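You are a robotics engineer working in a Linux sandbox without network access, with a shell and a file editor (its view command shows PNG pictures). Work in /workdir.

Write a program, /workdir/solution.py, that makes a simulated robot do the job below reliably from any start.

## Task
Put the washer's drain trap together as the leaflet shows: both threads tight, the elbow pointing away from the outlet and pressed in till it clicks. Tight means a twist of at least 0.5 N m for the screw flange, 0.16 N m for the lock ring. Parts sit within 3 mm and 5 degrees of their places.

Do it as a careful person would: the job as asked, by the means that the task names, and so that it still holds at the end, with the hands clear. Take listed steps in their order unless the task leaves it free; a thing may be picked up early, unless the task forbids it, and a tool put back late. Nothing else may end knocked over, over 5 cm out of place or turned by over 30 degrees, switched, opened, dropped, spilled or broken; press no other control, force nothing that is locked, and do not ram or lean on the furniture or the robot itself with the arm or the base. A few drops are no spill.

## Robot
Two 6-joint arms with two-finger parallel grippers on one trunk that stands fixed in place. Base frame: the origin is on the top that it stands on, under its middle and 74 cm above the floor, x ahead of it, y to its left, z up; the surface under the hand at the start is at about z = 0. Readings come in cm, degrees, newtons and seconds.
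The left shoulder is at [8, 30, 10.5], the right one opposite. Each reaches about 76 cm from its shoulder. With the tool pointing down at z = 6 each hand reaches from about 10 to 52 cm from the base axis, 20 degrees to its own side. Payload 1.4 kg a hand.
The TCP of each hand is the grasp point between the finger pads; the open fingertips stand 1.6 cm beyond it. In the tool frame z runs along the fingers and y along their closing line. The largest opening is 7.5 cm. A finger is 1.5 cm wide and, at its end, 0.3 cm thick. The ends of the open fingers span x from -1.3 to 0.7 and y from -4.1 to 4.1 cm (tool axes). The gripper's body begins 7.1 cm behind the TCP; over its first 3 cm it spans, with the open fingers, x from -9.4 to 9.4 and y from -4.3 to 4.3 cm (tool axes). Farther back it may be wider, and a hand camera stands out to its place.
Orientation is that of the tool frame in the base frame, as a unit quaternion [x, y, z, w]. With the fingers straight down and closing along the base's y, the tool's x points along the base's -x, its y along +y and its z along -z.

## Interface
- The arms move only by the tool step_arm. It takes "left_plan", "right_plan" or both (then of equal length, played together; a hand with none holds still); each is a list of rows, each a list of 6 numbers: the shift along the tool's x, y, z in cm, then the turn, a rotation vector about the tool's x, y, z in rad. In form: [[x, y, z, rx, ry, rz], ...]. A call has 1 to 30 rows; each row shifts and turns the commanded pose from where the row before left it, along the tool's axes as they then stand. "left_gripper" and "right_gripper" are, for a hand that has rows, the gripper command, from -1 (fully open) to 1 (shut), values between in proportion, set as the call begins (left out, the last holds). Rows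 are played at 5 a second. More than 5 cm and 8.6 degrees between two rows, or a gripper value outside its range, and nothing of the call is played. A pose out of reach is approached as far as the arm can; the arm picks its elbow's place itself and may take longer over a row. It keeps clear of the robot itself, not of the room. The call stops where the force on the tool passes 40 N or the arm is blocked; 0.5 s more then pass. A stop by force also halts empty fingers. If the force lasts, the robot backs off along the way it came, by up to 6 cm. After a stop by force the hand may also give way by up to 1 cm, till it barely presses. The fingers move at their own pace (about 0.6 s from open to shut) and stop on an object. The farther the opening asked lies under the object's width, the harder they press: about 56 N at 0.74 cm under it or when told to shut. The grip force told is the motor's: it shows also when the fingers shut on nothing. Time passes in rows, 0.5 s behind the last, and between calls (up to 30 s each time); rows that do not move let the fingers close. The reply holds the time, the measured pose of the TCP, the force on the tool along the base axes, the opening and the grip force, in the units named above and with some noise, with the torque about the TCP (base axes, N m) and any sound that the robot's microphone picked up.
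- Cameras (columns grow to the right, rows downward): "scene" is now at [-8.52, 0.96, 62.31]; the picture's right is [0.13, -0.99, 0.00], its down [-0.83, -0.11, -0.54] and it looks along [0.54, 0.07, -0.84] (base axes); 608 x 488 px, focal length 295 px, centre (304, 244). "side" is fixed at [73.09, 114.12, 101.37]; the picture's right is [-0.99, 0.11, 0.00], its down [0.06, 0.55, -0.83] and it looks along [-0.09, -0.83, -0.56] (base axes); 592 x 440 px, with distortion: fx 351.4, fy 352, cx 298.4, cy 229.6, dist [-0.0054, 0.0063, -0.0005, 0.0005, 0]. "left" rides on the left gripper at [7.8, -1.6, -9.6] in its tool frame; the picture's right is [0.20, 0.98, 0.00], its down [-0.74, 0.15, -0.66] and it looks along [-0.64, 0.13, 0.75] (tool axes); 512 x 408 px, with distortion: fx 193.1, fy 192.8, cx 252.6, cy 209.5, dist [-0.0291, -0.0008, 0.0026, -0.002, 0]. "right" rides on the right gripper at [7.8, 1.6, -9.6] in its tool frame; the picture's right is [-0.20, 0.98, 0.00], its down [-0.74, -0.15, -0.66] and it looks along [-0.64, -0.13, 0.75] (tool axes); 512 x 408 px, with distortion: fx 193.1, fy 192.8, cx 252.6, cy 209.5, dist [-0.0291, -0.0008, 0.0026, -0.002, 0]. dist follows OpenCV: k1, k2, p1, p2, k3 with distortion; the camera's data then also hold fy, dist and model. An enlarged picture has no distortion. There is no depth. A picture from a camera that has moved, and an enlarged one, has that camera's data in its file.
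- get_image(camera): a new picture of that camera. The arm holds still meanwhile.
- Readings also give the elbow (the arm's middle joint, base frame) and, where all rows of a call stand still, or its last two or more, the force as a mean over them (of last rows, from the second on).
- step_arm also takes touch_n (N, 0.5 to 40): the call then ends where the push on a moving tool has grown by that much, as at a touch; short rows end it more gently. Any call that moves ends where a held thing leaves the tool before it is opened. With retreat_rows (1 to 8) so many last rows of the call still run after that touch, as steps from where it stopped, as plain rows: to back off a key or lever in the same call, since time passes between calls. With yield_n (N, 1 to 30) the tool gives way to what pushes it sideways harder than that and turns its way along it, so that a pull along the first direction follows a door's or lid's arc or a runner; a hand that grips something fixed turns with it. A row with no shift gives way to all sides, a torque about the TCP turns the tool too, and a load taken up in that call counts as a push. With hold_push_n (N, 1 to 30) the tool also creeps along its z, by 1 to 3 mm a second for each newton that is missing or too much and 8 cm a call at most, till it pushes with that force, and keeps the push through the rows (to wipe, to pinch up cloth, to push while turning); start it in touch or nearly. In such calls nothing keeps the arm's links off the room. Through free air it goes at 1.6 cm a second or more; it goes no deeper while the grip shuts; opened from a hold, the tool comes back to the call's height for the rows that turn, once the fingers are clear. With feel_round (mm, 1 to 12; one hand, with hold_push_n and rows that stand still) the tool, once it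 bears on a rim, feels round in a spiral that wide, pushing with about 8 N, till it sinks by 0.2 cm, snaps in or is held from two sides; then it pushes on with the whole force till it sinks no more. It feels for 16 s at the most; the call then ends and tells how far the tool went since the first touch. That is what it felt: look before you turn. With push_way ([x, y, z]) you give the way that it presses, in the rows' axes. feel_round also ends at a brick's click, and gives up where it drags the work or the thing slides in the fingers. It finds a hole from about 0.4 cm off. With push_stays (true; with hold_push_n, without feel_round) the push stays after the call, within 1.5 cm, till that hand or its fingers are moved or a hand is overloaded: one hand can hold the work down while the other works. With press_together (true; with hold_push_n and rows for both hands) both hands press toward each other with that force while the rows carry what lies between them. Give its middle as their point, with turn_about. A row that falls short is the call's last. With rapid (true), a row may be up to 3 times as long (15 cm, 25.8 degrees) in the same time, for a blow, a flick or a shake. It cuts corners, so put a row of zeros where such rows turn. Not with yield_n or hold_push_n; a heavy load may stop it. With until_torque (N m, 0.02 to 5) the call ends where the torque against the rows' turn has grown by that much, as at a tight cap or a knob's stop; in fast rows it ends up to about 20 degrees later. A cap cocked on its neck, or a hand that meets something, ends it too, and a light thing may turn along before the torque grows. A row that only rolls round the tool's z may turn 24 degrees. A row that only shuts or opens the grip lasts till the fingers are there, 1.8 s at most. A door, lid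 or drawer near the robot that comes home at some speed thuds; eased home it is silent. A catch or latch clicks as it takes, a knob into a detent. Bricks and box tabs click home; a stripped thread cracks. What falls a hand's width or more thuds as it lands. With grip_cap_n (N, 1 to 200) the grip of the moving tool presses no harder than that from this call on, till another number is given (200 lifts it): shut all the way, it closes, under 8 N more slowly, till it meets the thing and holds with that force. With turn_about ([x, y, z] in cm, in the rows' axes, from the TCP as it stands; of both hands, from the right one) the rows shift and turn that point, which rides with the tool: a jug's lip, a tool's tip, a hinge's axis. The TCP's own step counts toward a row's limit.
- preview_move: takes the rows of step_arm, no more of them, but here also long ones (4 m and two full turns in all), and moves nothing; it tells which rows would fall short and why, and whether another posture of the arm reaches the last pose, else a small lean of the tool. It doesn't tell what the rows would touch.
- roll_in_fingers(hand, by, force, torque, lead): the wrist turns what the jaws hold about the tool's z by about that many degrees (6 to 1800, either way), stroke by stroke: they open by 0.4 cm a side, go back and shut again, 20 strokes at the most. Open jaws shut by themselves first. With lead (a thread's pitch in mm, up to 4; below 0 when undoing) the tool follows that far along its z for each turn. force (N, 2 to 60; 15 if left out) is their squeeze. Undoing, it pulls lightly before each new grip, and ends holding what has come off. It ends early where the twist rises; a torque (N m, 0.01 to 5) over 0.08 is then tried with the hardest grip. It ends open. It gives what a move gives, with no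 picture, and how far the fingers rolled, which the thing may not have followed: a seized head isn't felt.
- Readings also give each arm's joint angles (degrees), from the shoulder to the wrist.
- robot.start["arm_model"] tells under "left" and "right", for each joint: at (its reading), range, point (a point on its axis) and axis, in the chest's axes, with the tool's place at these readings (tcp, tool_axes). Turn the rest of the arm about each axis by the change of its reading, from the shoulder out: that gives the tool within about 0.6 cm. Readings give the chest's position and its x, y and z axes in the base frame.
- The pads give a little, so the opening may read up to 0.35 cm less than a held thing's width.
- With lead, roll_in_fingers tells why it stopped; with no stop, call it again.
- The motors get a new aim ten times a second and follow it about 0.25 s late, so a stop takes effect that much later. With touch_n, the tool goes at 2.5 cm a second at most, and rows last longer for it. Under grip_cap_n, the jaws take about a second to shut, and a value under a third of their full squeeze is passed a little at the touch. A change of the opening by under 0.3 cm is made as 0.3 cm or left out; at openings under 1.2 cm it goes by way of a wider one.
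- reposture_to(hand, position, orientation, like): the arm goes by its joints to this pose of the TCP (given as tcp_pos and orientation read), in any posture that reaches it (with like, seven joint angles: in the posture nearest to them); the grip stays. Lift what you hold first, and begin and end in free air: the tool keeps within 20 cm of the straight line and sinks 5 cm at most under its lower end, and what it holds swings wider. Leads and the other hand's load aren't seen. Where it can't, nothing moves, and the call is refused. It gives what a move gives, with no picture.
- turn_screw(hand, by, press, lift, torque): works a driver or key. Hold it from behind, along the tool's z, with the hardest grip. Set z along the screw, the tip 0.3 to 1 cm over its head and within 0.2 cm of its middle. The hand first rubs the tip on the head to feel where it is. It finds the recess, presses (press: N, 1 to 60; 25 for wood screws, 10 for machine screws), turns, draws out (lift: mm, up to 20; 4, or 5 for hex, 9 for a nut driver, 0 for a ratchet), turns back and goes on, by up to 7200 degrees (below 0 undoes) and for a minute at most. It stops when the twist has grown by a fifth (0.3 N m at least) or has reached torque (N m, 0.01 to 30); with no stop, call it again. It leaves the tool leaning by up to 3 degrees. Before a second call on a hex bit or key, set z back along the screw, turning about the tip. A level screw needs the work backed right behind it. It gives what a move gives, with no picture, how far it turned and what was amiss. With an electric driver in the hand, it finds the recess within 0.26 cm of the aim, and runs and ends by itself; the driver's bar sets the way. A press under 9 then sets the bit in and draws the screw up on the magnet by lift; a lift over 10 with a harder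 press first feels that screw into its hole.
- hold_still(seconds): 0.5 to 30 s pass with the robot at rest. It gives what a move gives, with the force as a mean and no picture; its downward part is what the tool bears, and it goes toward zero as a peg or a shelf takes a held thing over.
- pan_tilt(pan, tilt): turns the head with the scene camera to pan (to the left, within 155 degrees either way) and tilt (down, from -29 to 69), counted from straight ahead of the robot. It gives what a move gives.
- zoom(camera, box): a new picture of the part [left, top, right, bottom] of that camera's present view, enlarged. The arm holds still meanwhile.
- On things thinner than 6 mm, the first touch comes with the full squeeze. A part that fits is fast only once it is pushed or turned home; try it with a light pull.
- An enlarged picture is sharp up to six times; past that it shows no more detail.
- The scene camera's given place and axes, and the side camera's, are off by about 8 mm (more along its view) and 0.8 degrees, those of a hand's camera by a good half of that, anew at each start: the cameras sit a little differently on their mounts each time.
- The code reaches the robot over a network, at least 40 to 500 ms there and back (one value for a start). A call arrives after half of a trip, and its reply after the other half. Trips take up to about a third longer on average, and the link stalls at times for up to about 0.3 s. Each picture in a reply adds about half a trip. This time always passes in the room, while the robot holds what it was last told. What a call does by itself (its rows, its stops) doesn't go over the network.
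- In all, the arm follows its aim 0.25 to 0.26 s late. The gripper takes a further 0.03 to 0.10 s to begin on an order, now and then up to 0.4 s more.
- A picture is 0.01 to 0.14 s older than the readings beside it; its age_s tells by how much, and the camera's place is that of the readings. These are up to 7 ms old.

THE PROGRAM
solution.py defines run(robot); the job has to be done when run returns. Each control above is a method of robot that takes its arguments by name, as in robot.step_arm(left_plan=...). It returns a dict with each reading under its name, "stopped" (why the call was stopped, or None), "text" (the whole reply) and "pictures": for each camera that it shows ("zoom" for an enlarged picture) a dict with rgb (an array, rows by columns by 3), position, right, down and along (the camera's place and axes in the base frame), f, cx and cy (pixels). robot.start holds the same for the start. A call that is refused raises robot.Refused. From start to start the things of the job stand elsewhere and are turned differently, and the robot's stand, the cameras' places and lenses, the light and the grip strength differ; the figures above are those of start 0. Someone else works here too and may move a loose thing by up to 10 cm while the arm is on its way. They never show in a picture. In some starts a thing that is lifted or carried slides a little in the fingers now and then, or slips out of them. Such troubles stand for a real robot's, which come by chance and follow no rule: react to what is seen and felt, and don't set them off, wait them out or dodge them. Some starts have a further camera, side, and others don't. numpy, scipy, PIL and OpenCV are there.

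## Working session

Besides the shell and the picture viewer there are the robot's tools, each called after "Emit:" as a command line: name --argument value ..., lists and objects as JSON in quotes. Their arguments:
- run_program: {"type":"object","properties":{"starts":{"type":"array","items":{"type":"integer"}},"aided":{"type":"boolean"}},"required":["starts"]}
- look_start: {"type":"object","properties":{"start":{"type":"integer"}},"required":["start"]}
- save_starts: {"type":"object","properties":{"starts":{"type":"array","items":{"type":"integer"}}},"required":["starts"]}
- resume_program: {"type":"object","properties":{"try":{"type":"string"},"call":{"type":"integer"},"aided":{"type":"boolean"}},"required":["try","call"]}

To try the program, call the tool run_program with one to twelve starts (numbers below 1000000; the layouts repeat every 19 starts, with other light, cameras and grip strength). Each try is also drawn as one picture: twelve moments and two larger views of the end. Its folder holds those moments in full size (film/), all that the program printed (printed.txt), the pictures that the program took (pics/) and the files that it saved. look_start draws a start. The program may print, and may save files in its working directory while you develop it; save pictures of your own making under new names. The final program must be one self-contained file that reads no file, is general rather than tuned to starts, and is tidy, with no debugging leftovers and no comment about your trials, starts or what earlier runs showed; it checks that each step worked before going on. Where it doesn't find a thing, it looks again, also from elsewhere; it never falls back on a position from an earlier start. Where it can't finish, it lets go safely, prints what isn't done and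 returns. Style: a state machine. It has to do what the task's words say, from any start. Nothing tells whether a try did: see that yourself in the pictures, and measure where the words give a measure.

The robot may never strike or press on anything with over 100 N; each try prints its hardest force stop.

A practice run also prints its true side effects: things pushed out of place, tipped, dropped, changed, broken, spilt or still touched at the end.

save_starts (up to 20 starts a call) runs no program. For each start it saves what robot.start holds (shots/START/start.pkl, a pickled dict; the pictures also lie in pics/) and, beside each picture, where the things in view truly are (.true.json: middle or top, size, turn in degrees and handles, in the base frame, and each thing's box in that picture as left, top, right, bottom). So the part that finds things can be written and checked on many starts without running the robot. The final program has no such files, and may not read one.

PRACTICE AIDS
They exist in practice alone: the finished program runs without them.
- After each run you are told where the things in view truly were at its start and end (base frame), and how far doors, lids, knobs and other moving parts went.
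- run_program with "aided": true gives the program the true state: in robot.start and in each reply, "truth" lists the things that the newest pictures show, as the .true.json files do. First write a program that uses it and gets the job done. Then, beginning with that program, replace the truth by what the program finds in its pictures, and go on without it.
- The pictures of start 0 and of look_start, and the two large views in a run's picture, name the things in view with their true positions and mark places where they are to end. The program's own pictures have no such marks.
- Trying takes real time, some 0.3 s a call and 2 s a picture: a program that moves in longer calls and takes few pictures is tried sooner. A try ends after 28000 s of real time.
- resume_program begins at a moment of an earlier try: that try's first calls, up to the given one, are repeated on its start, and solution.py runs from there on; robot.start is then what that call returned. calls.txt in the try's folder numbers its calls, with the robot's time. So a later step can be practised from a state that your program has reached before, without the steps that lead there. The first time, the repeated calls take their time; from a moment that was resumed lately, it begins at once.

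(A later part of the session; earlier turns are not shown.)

View /workdir/tmp/m.png

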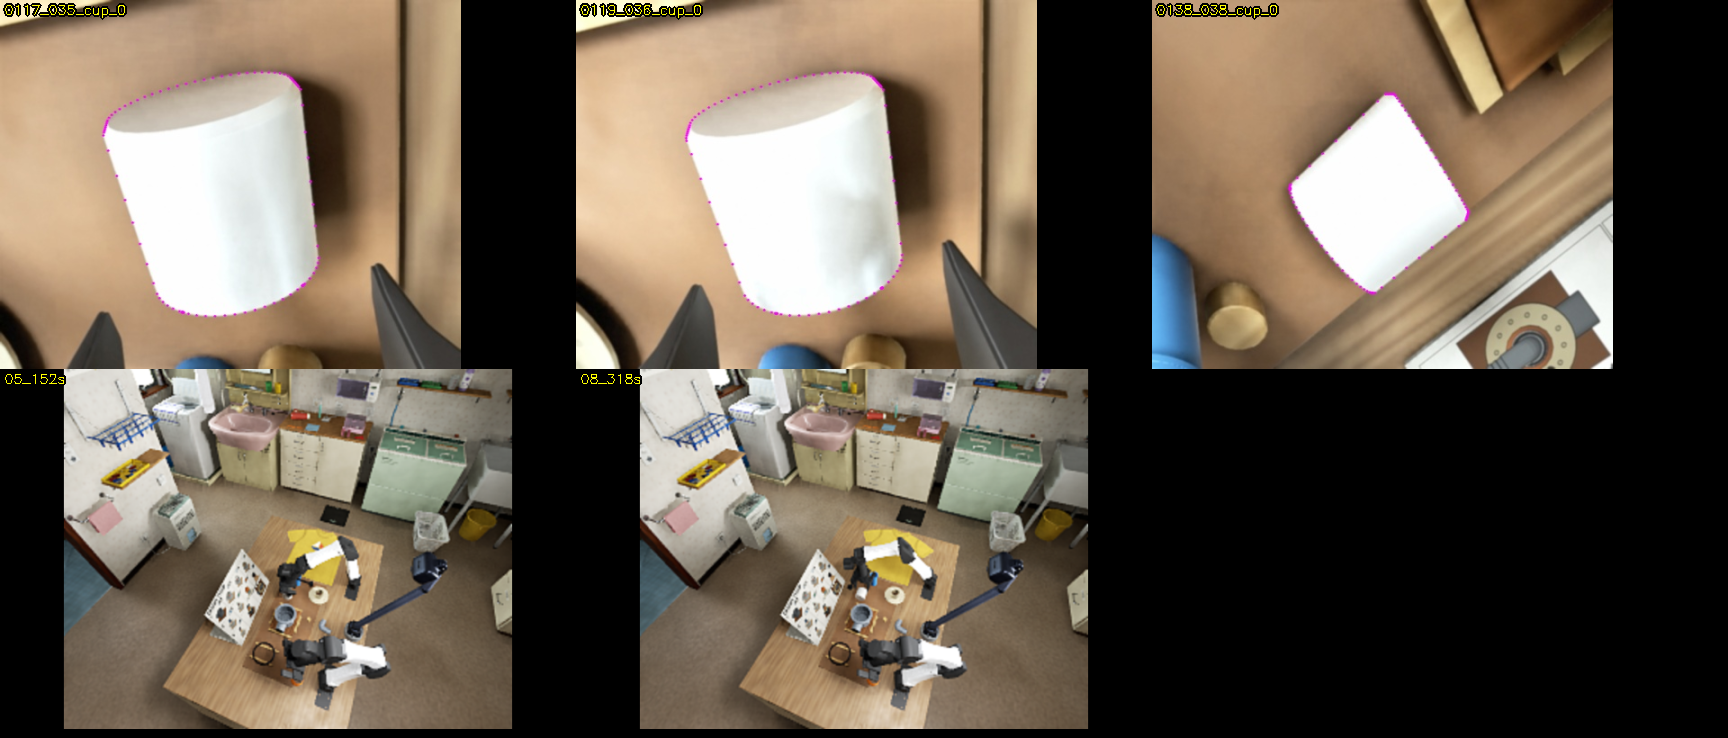

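```bash
cd /workdir; ls; wc -l lib/*.py
```

```text
__pycache__
build.py
dev.py
dev_solution.py
harness.py
lib
mont.py
pics
plot.py
rec.py
runs
sh.sh
shots
show.sh
solution.py
src
start0
tmp
   118 lib/a_geom.py
   192 lib/b_solids.py
   228 lib/c_vision.py
   140 lib/d_things.py
   326 lib/e_arm.py
   352 lib/f_scene.py
   351 lib/g_hands.py
   418 lib/h_job.py
  2125 total
```

```bash
cd /workdir; cat lib/d_things.py
```

```text
from c_vision import *


# ------------------------------------------------------------------------------------------------------------ things
# The station's frame has its origin on the table under the pot's axis and its y along the outlet.

BOARD_TOP = .9
BOARD_X, BOARD_Y = (-15.5, 11.5), (-30., 30.)
RAILS = np.array([3.5, 21., 2.1])   # the middle of the top of the gasket's two rails
AWAY = -90 * DEG    # the heading that leads away from the outlet
EMPTY = .12         # fingers that open less hold nothing


def post(x, y, radius, top, mark=1.):
    return Placed(Lathe([(0, 0, 0), (radius, 0, 0), (radius, top, mark), (0, top, 0)]), shift(x, y))


def both_sides(a, b):
    return (a, b), (-b, -a)


POT = [Lathe([(0, 2.93, 0), (4.83, 2.93, 1), (4.83, 9.25, 0), (5.7, 9.25, 1), (5.7, 9.8, 1), (4.7, 9.8, .5),
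              (4.7, 10.1, 1), (4.43, 10.1, 1), (4.43, 4.6, 0), (3.75, 4.6, 0), (2.97, 3.95, 0), (2.97, 3.5, 0),
              (0, 3.5, 0)]),
       Placed(Lathe([(0, 4.6, 0), (2.4, 4.6, 0), (2.4, 8.6, 1), (0, 8.6, 0)]), pose(turn(0, -90 * DEG), (0, 0, 6.5)))]
STATION = Shape(*POT,
                block(BOARD_X, BOARD_Y, (0, BOARD_TOP), .5),
                block((-6.5, 6.5), (-7.5, 7.5), (0, 2.9), .5),
                *[block((-6.5, 6.5), ys, (0, 2.8), 1) for ys in both_sides(7.55, 8.7)],
                *[block(xs, (-5, 5), (0, 2.8), 1) for xs in both_sides(6.55, 7.7)],
                *[Placed(block((-6.5, 6.5), ys, (-RAILS[2], 0), 1), pose(p=RAILS)) for ys in both_sides(3, 4.1)],
                post(-12, -5, 1., 2.9), post(6.5, -24.5, 1.58, 2.9))


class Grip:
    """A round stretch that the fingers may take across its axis, the z of `frame`. The fingertips reach `depth` past
    the frame's origin and like to lean by `pitch` from the axis; a wall that is pinched lies `aside` of it. A grip
    that `builds` nothing in only serves to take a part out of a tight spot."""

    def __init__(self, frame, width, depth, pitch=22, aside=0., step=10, cost=0., builds=True):
        self.frame, self.width, self.aside, self.builds = frame, width, aside, builds
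        self.centre = np.array([.07 - .44 * depth, 0, 1.57 - depth])
        pitches = pitch + np.arange(-30, 71, 5) if builds else np.arange(-150, 151, 10)
        headings, pitches = np.meshgrid(np.arange(0, 360, step), pitches)
        self.costs = cost + builds * np.abs(pitches.ravel() - pitch) / 10
        self.tools = self.tool(headings.ravel() * DEG, pitches.ravel() * DEG)

    def tool(self, heading, pitch):
        return self.frame @ spin(heading) @ shift(y=self.aside) @ pose(turn(1, np.pi - pitch)) @ pose(p=-self.centre)

    def fits(self, opening):
        return opening > EMPTY and abs(opening - self.width + .15) < .45


def wall(height, radius, width, depth, **options):
    """The grips on a round wall, with either finger inside."""
    return [Grip(shift(z=height), width, depth, aside=aside, **options) for aside in (radius, -radius)]


class Part(Shape):
    """A part of the trap. Its frame is upright when it is built in, with the origin under its axis."""

    def __init__(self, name, *solids, rests, grips, force, heights, match=.42, twist=0., **looks):
        super().__init__(*solids, **looks)
        self.name, self.grips, self.force = name, grips, force
        self.entry, self.release, self.seat = heights   # at which it meets the others, is let go, is home
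        self.twist = twist                              # N m to which its thread is drawn up
        self.match = match                              # the least score at which it counts as seen
        self.rests = np.array(rests) * DEG              # the tilts at which it lies on a flat top

    def turns(self, rest, step, leans=(0,)):
        """The ways it may lie at one of its rests, `step` apart in heading and leaning on something as told."""
        turns = []
        for lean in np.array(leans) * DEG:
            ways = np.arange(0, 2 * np.pi, 1.05 if self is ELBOW else np.pi if np.sin(rest) > .1 else 9) if lean else [0]
            for R in (rot(lean * turn(2, way)[:, 0]) @ turn(0, rest) for way in ways):
                same = self is not ELBOW and abs(R[2, 2]) > .999
                turns += list(turn(2, np.arange(0, 2 * np.pi, 9 if same else step)) @ R)
        return turns


CUP = Part('cup',
           Lathe([(0, 0, 0), (2.69, 0, -.6), (2.9, .29, -.6), (2.9, 5.55, -1), (2.85, 5.6, 1), (2.58, 5.6, 1),
                  (2.58, .3, 0), (0, .3, 0)]),
           tint='white', rests=(0, 90, 180), grips=[Grip(shift(z=5.), 5.8, .6)], force=15, heights=(10.1, 3.8, 3.5))
GASKET = Part('gasket',
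              Lathe([(4.96, 0, -1), (5.63, 0, -1), (5.7, .07, -1), (5.7, .53, -1), (5.63, .6, -1), (4.96, .6, -1),
                     (4.89, .53, -1), (4.89, .07, -1)]),
              tint='black', plain=True, rests=(0,), force=20, heights=(10.55, 10.5, 9.7),
              grips=wall(.45, 5.3, .8, .2, pitch=10))
FLANGE = Part('flange',
              Lathe([(2.01, 0, 0), (4.3, 0, .6), (4.3, 1.25, 0), (5.8, 1.25, 1), (5.8, 1.56, -1), (5.72, 1.64, 1),
                     (2.77, 1.64, 0), (2.77, 3.6, 0), (2.49, 3.6, 0), (2.49, 4.7, -1), (2.39, 4.8, 1), (2.01, 4.8, 1)]),
              tint='cream', match=.33, rests=(0, 180, 136), force=40, twist=.75, heights=(10.1, 9.5, 9.1),
              grips=[Grip(shift(z=3.), 5.5, .6), *wall(4.2, 2.25, .5, .5, cost=3)])
PIPE = Part('pipe',
            Lathe([(1.62, 0, 0), (1.86, 0, -.6), (1.95, .1, -.6), (1.95, 8.57, 0), (2.38, 8.57, .7), (2.38, 9.34, -1),
                   (2.32, 9.4, .7), (2.04, 9.4, .6), (2.04, 9.06, 0), (1.75, 9.06, -.4), (1.62, 8.85, .4)]),
            tint='blue', rests=(0, 87, 180), grips=[Grip(shift(z=9.), 4.8, .45)], force=20, heights=(13.9, 6.4, 5.35))
BASKET = Part('basket',
              Lathe([(0, 0, 0), (1.31, 0, -.4), (1.48, .39, -.4), (1.5, 3.1, 0), (1.91, 3.1, 1), (1.91, 3.46, 1),
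                     (1.28, 3.46, 1), (1.28, .3, 0), (0, .3, 0)]),
              block((-.5, .5), (-.5, .5), (.3, 5.3)),
              tint='green', rests=(0, 79, 135), force=25, heights=(14.6, 12.6, 11.05),
              grips=[Grip(shift(z=3.3), 3.85, .35), Grip(shift(z=3.3), 3.85, .45, cost=5, builds=False)])
RING = Part('lock ring',
            Lathe([(2.5, 0, 0), (2.97, .08, -.4), (2.97, 1.64, 0), (2.94, 1.64, 0), (2.36, 3.4, 1), (1.95, 3.4, 1),
                   (1.95, 2.4, .5), (2.5, 2.4, 0)]),
            tint='orange', rests=(0, 90, 180), force=25, twist=.3, heights=(14.75, 13.6, 13.),
            grips=[Grip(shift(z=1.2), 5.9, .5), *wall(3., 2.25, .65, .4, cost=3)])
BUSH = Part('bush',
            Lathe([(1.48, 0, -.5), (1.71, 0, -.6), (1.81, .1, -.6), (1.81, 1.45, 0), (2.3, 1.45, -1), (2.3, 2.12, -1),
                   (2.22, 2.2, 1), (1.65, 2.2, -1), (1.48, 2., 1)]),
            tint='black', rests=(0, 71, 180), force=12, heights=(16.4, 15.55, 14.95),
            grips=wall(1.95, 1.8, 1., .3))
HOSE_LEG = pose(turn(1, 90 * DEG), (0, 0, 4.46))
ELBOW = Part('elbow',
             Lathe([(1.1, 0, 1), (1.34, 0, -1), (1.44, .1, -1), (1.44, 1.97, 0), (1.78, 1.97, 1), (1.78, 2.47, .7),
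                    (1.52, 2.47, 0), (1.52, 3.16, 0), (1.1, 3.16, 0)]),
             Bend((1.3, 0, 3.16), -X, Z, 1.3, 1.52),
             Placed(Lathe([(1.06, 1.3, 0), (1.52, 1.3, 0), (1.52, 3.8, .5), (1.32, 3.82, 0), (1.32, 4.44, 0),
                           (1.42, 4.44, -1), (1.32, 5.25, 0), (1.42, 5.25, -1), (1.27, 6.03, -1), (1.06, 6.03, 1)]),
                    HOSE_LEG),
             tint='grey', match=.3, rests=(0, 97, -97), force=40, heights=(17.15, 15.6, 15.15),
             grips=[Grip(shift(.5, 0, 4.1), 3.1, .9, step=180), Grip(HOSE_LEG @ shift(z=3.), 3.1, .55, 80, step=5),
                    Grip(shift(z=1.1), 3.2, .55, cost=5, builds=False)])
PARTS = [CUP, GASKET, FLANGE, PIPE, BASKET, RING, BUSH, ELBOW]


def hand_shape(width):
    """The gripper in the tool's frame. Of the fingers the contour shows; the rest only hides things."""
    tip = [(.68, 0, 1.57), (.68, .28, 1.57), (-.55, 0, 1.57), (-.55, .28, 1.57)]
    knee = [(.67, .76, -1.08), (.67, .08, -1.08), (-2.9, .76, -1.08), (-2.9, .1, -1.08)]
    root = [(.69, 2.19, -4.57), (.58, .21, -4.57), (-5.29, .24, -3.8), (-5.29, 2.19, -4.57),
            (.69, 2.29, -7.1), (.58, .21, -7.1), (-6.5, 2.19, -7.1), (-6.5, .21, -7.1)]
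    pieces = [(tip + knee, [(0, 1), (0, 2), (1, 4), (0, 5), (2, 7), (1, 3)]), (knee + root, [(0, 4), (1, 5), (3, 6)])]
    fingers = [Hull((np.array(corners) + Y * width / 2) * [1, side, 1], lines)
               for corners, lines in pieces for side in (1, -1)]
    return Shape(*fingers, block((-9.4, -.6), (-width / 2 - 2, width / 2 + 2), (-8.4, -5.5)),
                 block((-9.4, 1), (-4.6, 4.6), (-8.4, -6.9)), block((-7.4, -1.4), (-3, 3), (-20, -8)), plain=True)
```

```bash
cd /workdir; cat lib/e_arm.py
```

```text
from d_things import *


# -------------------------------------------------------------------------------------------------------------- arms

WIDEST = 7.5
FRICTION = np.array([.3, .83, .7, .8, .55, .55]) * DEG   # how far each joint trails its command
SAG = np.array([0, 0, .3, 0, 0, 0]) * DEG
STIFFNESS = np.array([80., 80, 80, 10, 10, 10])          # N m for each rad that a command leads its joint
SUBSETS = np.arange(1, 64)[:, None] >> np.arange(6) & 1  # every choice of joints
PLAY = np.array([.16, .03, .06, .14, .11, .14]) * DEG    # how far each link trails its motor for the gear's play,
FLEX = np.array([.11, .09, .08, .05, .15, .25])          # and what share of the motor's pull it trails besides
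# Deviations of an arm's errors: joint zeros, trailing, the base's place and lean, the tool's place and turn.
ERRORS = np.r_[np.array([1, 1, 1, 2, 2, 2.5]) * DEG, [.25] * 6, [.5] * 3, [.45 * DEG] * 3, [.15] * 3, [.3 * DEG] * 3]


class Trouble(Exception):
    """A step did not work out."""


class OutOfReach(Trouble):
    """A move would take a joint past its end."""


class Dropped(Trouble):
    """A part has slipped out of the fingers."""


class Chain:
    """An arm's kinematics. Joints: heading, upper arm from upright, elbow, wrist pitch, wrist side, roll."""

    def __init__(self, start, side):
        model, used = start['arm_model'][side], [0, 1, 3, 4, 5, 6]
        chest = pose(np.array(start['chest axes']).T, start['chest position'])
        points = apply(chest, np.array(model['point'])[used])
        axes = unit(np.array(model['axis'])[used] @ chest[:3, :3].T)
        tool = chest @ pose(Rotation.from_matrix(np.array(model['tool_axes']).T).as_matrix(), model['tcp'])
        wrist = points[5] + axes[5] * ((points[4] - points[5]) @ axes[5])
        self.wrist, self.base = apply(inv(tool), wrist), np.r_[points[0, :2], points[1, 2]]
        self.shoulder = norm(points[1, :2] - points[0, :2])
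        self.lengths = norm(np.diff([points[1], points[2], points[3], wrist], axis=0))
        q = self.joints(tool)
        sense = np.sign((self.frames(q)[2] * axes).sum(1))
        travel = (np.array(model['range']) - np.array(model['at'])[:, None])[used] * DEG
        self.limits = np.sort(q[:, None] + sense[:, None] * travel, 1)
        self.limits[:, 0] = np.maximum(self.limits[:, 0], np.array([-130, -55, 12, -180, -180, -180]) * DEG)
        self.limits[0, 1] = min(self.limits[0, 1], 130 * DEG)       # over the table, and never at full stretch

    def frames(self, q):
        """The tool's pose; the shoulder, elbow and both wrist points; the joints' axes."""
        H, lean = turn(2, q[..., 0]), np.cumsum(q[..., 1:4], -1)[..., None]
        out = H[..., None, :, 0]
        links = self.lengths[:, None] * (np.sin(lean) * out + np.cos(lean) * Z)
        points = self.base + np.cumsum(np.concatenate([self.shoulder * out, links], -2), -2)
        forearm = H @ turn(1, lean[..., 2, 0])
        R = forearm @ turn(0, q[..., 4]) @ turn(2, q[..., 5])
        axes = np.stack([H[..., 2], H[..., 1], H[..., 1], H[..., 1], forearm[..., 0], R[..., 2]], -2)
        return pose(R, points[..., 3, :] - R @ self.wrist), points, axes

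    def tool(self, q):
        return self.frames(q)[0]

    def joints(self, T):
        """The joint angles for tool poses; where one is out of reach, the elbow's is past its limits."""
        wrist = apply(T, self.wrist) - self.base
        heading = heading_of(wrist)
        M = turn(2, -heading) @ T[..., :3, :3]
        pitch = (np.arctan2(M[..., 0, 2], M[..., 2, 2]) + 1) % (2 * np.pi) - 1
        upper, fore, last = self.lengths
        r, z = norm(wrist[..., :2]) - self.shoulder - last * np.sin(pitch), wrist[..., 2] - last * np.cos(pitch)
        cos = np.clip((r * r + z * z - upper ** 2 - fore ** 2) / (2 * upper * fore), -1, 1)
        elbow = np.arccos(cos)
        lean = np.arctan2(r, z) - np.arctan2(fore * np.sin(elbow), upper + fore * cos)
        return np.stack([heading, lean, elbow, pitch - lean - elbow, np.arcsin(np.clip(-M[..., 1, 2], -1, 1)),
                         np.arctan2(M[..., 1, 0], M[..., 1, 1])], -1)

    def margin(self, q):
        """The least angle left to a joint's end, or to where the wrist would pass over the arm's own base."""
        ahead = (np.sin(np.cumsum(q[..., 1:4], -1)) @ self.lengths + self.shoulder - 4) / 20
        return np.minimum(np.minimum(q - self.limits[:, 0], self.limits[:, 1] - q).min(-1), ahead)


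def hand_balls(width, camera):
    """Balls (x, y, z, radius) that cover a hand, in the tool's frame."""
    balls = []
    for z, thick in ((1.42, .3), (.7, .42), (-.1, .58), (-1., .78), (-2., 1.15), (-3.2, 1.65), (-4.7, 2.2)):
        edge = -.55 - .89 * (1.57 - z) + thick / 2
        for x in np.linspace(.7 - thick / 2, edge, 2 + int((.7 - edge) / (thick + .9))):
            balls += [(x, side * (width + thick) / 2, z, thick / 2) for side in (1, -1)]
    for x in np.linspace(-.4, -8.4, 4):
        balls += [(x, side * (width / 2 + 1.1), -6.5, 1.4) for side in (1, -1)]
        balls += [(x, y, -7.7, 1.4) for y in (-3.2, 0, 3.2)]
    balls += [(-4.4, 0, z, 3.4) for z in (-10.5, -13.5, -16.5)] + [(-8.3, 0, -9.5, 2.)]
    balls += [(8.5, camera[1], -10.4, 2.), (5.2, .8 * camera[1], -11.3, 1.1), (2., .5 * camera[1], -12., 1.1)]
    return np.array(balls)


class Arm:
    """One arm. Its poses are true ones in the station's frame, as far as its errors are known."""

    def __init__(self, robot, side):
        self.robot, self.side, self.chain = robot, side, Chain(robot.start, side)
        self.lens = robot.start['pictures'][side]
        self.command = self.read(robot.start)
        self.reply, self.q, self.play = robot.start, self.chain.joints(self.command), np.zeros(6)
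        self.given_mount = self.mount = inv(self.command) @ camera_pose(self.lens)
        self.stand, self.errors = np.eye(4), np.zeros(len(ERRORS))
        self.opening, self.cast = WIDEST, np.zeros(2)
        self.load, self.hold = None, None       # the part in the hand and its pose in the tool's frame
        self.bias = np.zeros(6)                 # what the joints have fallen short by when coming down on a pose
        self.unsure = False                     # the robot has changed its command by itself
        self.hindered = False                   # it did not go all the way in the last call
        self.clicked = False

    def read(self, reply):
        return pose(Rotation.from_quat(reply[self.side + '_orientation']).as_matrix(), reply[self.side + '_tcp_pos'])

    @property
    def width(self):
        return self.reply[self.side + '_gripper_width']

    @property
    def tool(self):
        return self.tool_at(self.q, self.trail)

    @property
    def base(self):
        return apply(self.stand, self.chain.base)

    def true_frames(self):
        """What goes before and after the nominal chain."""
        base = pose(p=self.chain.base)
        return self.stand @ base @ from_twist(self.errors[12:18]) @ inv(base), from_twist(self.errors[18:])

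    @property
    def trail(self):
        return PLAY * self.play + FLEX * self.pull

    def lag(self, trail):
        return self.errors[:6] - (1 + self.errors[6:12]) * trail

    def tool_at(self, q, trail=0.):
        before, after = self.true_frames()
        return before @ self.chain.tool(q + self.lag(trail)) @ after

    def joints_for(self, T, trail=0.):
        before, after = self.true_frames()
        return self.chain.joints(inv(before) @ T @ inv(after)) - self.lag(trail)

    def balls(self, q, width=None):
        """Centres and radii of balls round the hand and the links; the upper arm's are the last five."""
        hand = hand_balls(self.width if width is None else width, self.mount[:3, 3])
        points = self.chain.frames(q + self.lag(0.))[1]
        links = [points[..., k, None, :] + t[:, None] * (points[..., k + 1, None, :] - points[..., k, None, :])
                 for k, t in ((2, np.array([.4, .8])), (1, np.linspace(.2, 1, 5)), (0, np.linspace(0, 1, 5)))]
        links = apply(self.true_frames()[0], np.concatenate(links, -2))
        return (np.concatenate([apply(self.tool_at(q), hand[:, :3]), links], -2),
                np.r_[hand[:, 3], 3.8, 3.8, np.full(10, 4.6)])

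    def note(self, reading):
        q = self.chain.joints(reading)
        self.play, self.q = np.clip(self.play + (q - self.q) / PLAY, -1, 1), q

    def plan(self, commands):
        poses = np.concatenate([[self.command], commands])
        return {self.side + '_plan': twist_to(np.eye(4), inv(poses[:-1]) @ poses[1:], np.zeros(3)).round(5).tolist()}

    def would_follow(self, way):
        """Whether the robot, which keeps clear of itself, would go through joint waypoints."""
        path = np.concatenate([np.linspace(a, b, 30 // len(way) + 1)[1:] for a, b in zip([self.q, *way], way)])
        return 'short' not in self.robot.preview_move(**self.plan(self.chain.tool(path)))['text']

    def send(self, commands, opening=None, **options):
        """Plays commanded poses as rows. True if they ended at the torque asked for; any other stop is trouble."""
        if opening is not None:
            self.opening = opening
            options[self.side + '_gripper'] = float(np.clip(1 - 2 * opening / WIDEST, -1, 1))
        pieces = []
        for a, b in zip([self.command, *commands], commands):
            step = twist_to(a, b, a[:3, 3])
            pieces.append(between(a, b, int(max(norm(step[:3]) / 4.5, norm(step[3:]) / .145)) + 1, np.zeros(3)))
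        commands = np.concatenate(pieces)
        for first in range(0, len(commands), 30):
            self.reply = self.robot.step_arm(**self.plan(commands[first:first + 30]), **options)
            self.note(self.read(self.reply))
            self.command, text = commands[:first + 30][-1], self.reply['text']
            self.clicked |= bool(re.search(r'heard:.*(snap|click)', text))
            self.hindered = 'out of reach' in text
            self.unsure |= self.hindered
            if self.reply['stopped'] or 'commanded pose is now' in text:
                self.command, self.unsure = self.read(self.reply), True
                if 'torque grew' in text:
                    return True
                if 'left the tool' in text:
                    raise Dropped('the %s hand lost what it held' % self.side)
                raise Trouble('the %s arm was stopped' % self.side)
        return False

    def resync(self):
        """Has the robot aim at the pose it stands in, so that its command is known again."""
        if not self.unsure:
            return
        self.command, self.unsure = self.read(self.reply), False
        position, orientation, like = [self.reply[self.side + '_' + name]
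                                       for name in ('tcp_pos', 'orientation', 'joint angles')]
        with suppress(self.robot.Refused):
            self.reply = self.robot.reposture_to(hand=self.side, position=position, orientation=orientation, like=like)
            self.note(self.read(self.reply))

    @property
    def friction(self):
        """How far the joints trail their command; the shoulder's share grows with the hand's distance."""
        reach = norm(apply(self.chain.tool(self.q), -10 * Z)[:2] - self.chain.base[:2]) - self.chain.shoulder
        return FRICTION * [1, max(reach / 30, .3), 1, 1, 1, 1]

    @property
    def pull(self):
        """How far the joints' commands lead them."""
        return self.chain.joints(self.command) - self.q + SAG

    def aims(self, q):
        return self.chain.tool(np.clip(q - SAG, *(self.chain.limits + [.3 * DEG, -.3 * DEG]).T))

    def follow(self, path, touching=False, **options):
        """Moves through joint angles, leading each joint by what its friction takes."""
        friction, leads = self.friction, [self.pull]
        for step in np.diff([self.q, *path], axis=0):
            leads.append(np.clip(leads[-1] + 8 * step, -friction, friction))
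        stopped = self.send(self.aims(path + leads[1:]), **options)
        self.unsure |= not touching and (np.abs(self.q - path[-1]) > friction + 2 * DEG).any()
        return stopped

    def swing(self, goal, pace=3.):
        """Moves straight in joint space, by `pace` a row at most."""
        fine = self.chain.tool(np.linspace(self.q, goal, 21))
        steps = twist_to(np.eye(4), inv(fine[:-1]) @ fine[1:], np.zeros(3))
        count = int(20 * max(norm(steps[:, :3]).max() / pace, norm(steps[:, 3:]).max() / (pace * 2.3 * DEG))) + 1
        self.follow(np.linspace(self.q, goal, count + 1)[1:])

    def trace(self, poses, **options):
        """Moves the tool through poses."""
        most = PLAY + FLEX * self.friction
        trail = np.clip(self.trail + self.joints_for(poses[-1], self.trail) - self.q, -most, most)
        path = self.joints_for(poses, trail)
        if self.chain.margin(path).min() < -1 * DEG:
            raise OutOfReach('the %s arm cannot reach' % self.side)
        return self.follow(path, **options)

    def glide(self, goal, pace=1., pivot=np.zeros(3), **options):
        """Moves the tool straight to a pose, by `pace` a row at most."""
        twist = twist_to(self.tool, goal, self.tool[:3, 3])
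        count = int(max(norm(twist[:3]) / pace, norm(twist[3:]) / (min(pace, 2) * 3.5 * DEG))) + 1
        self.trace(between(self.tool, goal, count, pivot), **options)

    def settle(self, goal, point=np.zeros(3), within=.08, height=.12, tries=8):
        """Brings a point of the tool that near its goal. Each step moves few joints, best those already pulling."""
        weights = 1 / np.array([.05, .05, .75 * height, DEG, DEG, 2 * DEG])
        stuck = np.zeros(6)
        for _ in range(tries):
            about, pull, friction = apply(self.tool, point), self.pull, self.friction
            miss = twist_to(self.tool, goal, about)
            if norm(miss[:2]) < within and abs(miss[2]) < height and norm(miss[3:5]) < 1.5 * DEG:
                break
            if self.hindered:
                raise Trouble('the %s arm cannot get there' % self.side)
            rates = twist_to(self.tool, self.tool_at(self.q + 1e-3 * np.eye(6), self.trail), about) / 1e-3
            J = rates * weights * SUBSETS[..., None]
            normal = J @ J.transpose(0, 2, 1) + np.eye(6) / DEG ** 2
            steps = np.linalg.solve(normal, J @ (miss * weights)[:, None])[..., 0]
            costs = norm((steps @ rates - miss) * weights) ** 2 + norm(steps / DEG) ** 2
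            step = steps[(costs + (SUBSETS * np.where(steps * pull > 0, .5, 1.5)).sum(1)).argmin()]
            way = np.sign(step)
            more = np.maximum(.8 * np.abs(step), .25 * friction * stuck)
            lead, before = way * (np.clip(pull * way, .55 * friction, friction + 1.5 * DEG) + more), self.q
            self.send(self.aims(self.q + np.where(way != 0, lead, .5 * pull))[None])
            stuck = (way != 0) & (np.abs(self.q - before) < .03 * DEG)

    def dip(self, goal, gain):
        """Comes down on a pose with each joint from the same side every time, and learns what that misses by."""
        q = self.joints_for(goal)
        side = self.joints_for(shift(z=1.2) @ goal) - q
        if self.chain.margin(np.array([q, q + side])).min() < 0:
            raise OutOfReach('the %s arm cannot reach' % self.side)
        side = np.where(side < -.15 * DEG, -1, 1) * np.maximum(np.abs(side), .8 * DEG)
        aim = self.joints_for(goal, -np.sign(side) * (PLAY + FLEX * self.friction)) + self.bias
        self.follow(aim + np.array([1, 1, .66, .33, 0])[:, None] * side)
        self.bias = np.clip(self.bias + gain * (self.joints_for(goal, self.trail) - self.q), -2 * DEG, 2 * DEG)

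    def sink(self, depth):
        """Goes on straight down after a dip, with the joints pulling just as they do."""
        poses = shift(z=-np.linspace(0, depth, int(depth / .3) + 2)[1:]) @ self.tool
        self.send(self.aims(self.joints_for(poses, self.trail) + self.pull))

    def leads(self, q, point, force):
        """How far the commands have to lead the joints for a point of the tool to press straight down."""
        tool, points, axes = self.chain.frames(q)
        levers = apply(tool, point)[..., None, :] - points[..., [0, 0, 1, 2, 3, 3], :]
        return -np.cross(axes, levers)[..., 2] / 100 * force / STIFFNESS

    def bear(self, point, force):
        """Presses straight down with a point of the tool, and leaves the hand where it is."""
        lead = self.leads(self.q, point, force)
        self.send(np.array([self.aims(self.q + lead + np.clip(lead, -self.friction, self.friction))] * 3))

    def lean(self, motion):
        """Moves the command alone, by a motion in the station's frame, and so changes how the tool presses."""
        frame = self.read(self.reply) @ inv(self.tool)
        self.send(np.array([frame @ motion @ inv(frame) @ self.command] * 3))

    @property
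    def at_ease(self):
        """The command that takes the motors' pull off the joints, so that the hand stays put."""
        return self.aims(self.q + np.clip(self.pull, -.4 * self.friction, .4 * self.friction))

    def relax(self):
        self.send(self.at_ease[None])

    def open(self, opening):
        self.send(self.command[None], min(opening, WIDEST))

    def shut(self, force):
        """Shuts the fingers and waits for their force."""
        self.send(np.array([self.at_ease] * 4), 0., grip_cap_n=force)
        for _ in range(2):
            if self.reply[self.side + '_grasp_force'] < .75 * force:
                self.send(np.array([self.command] * 2))
```

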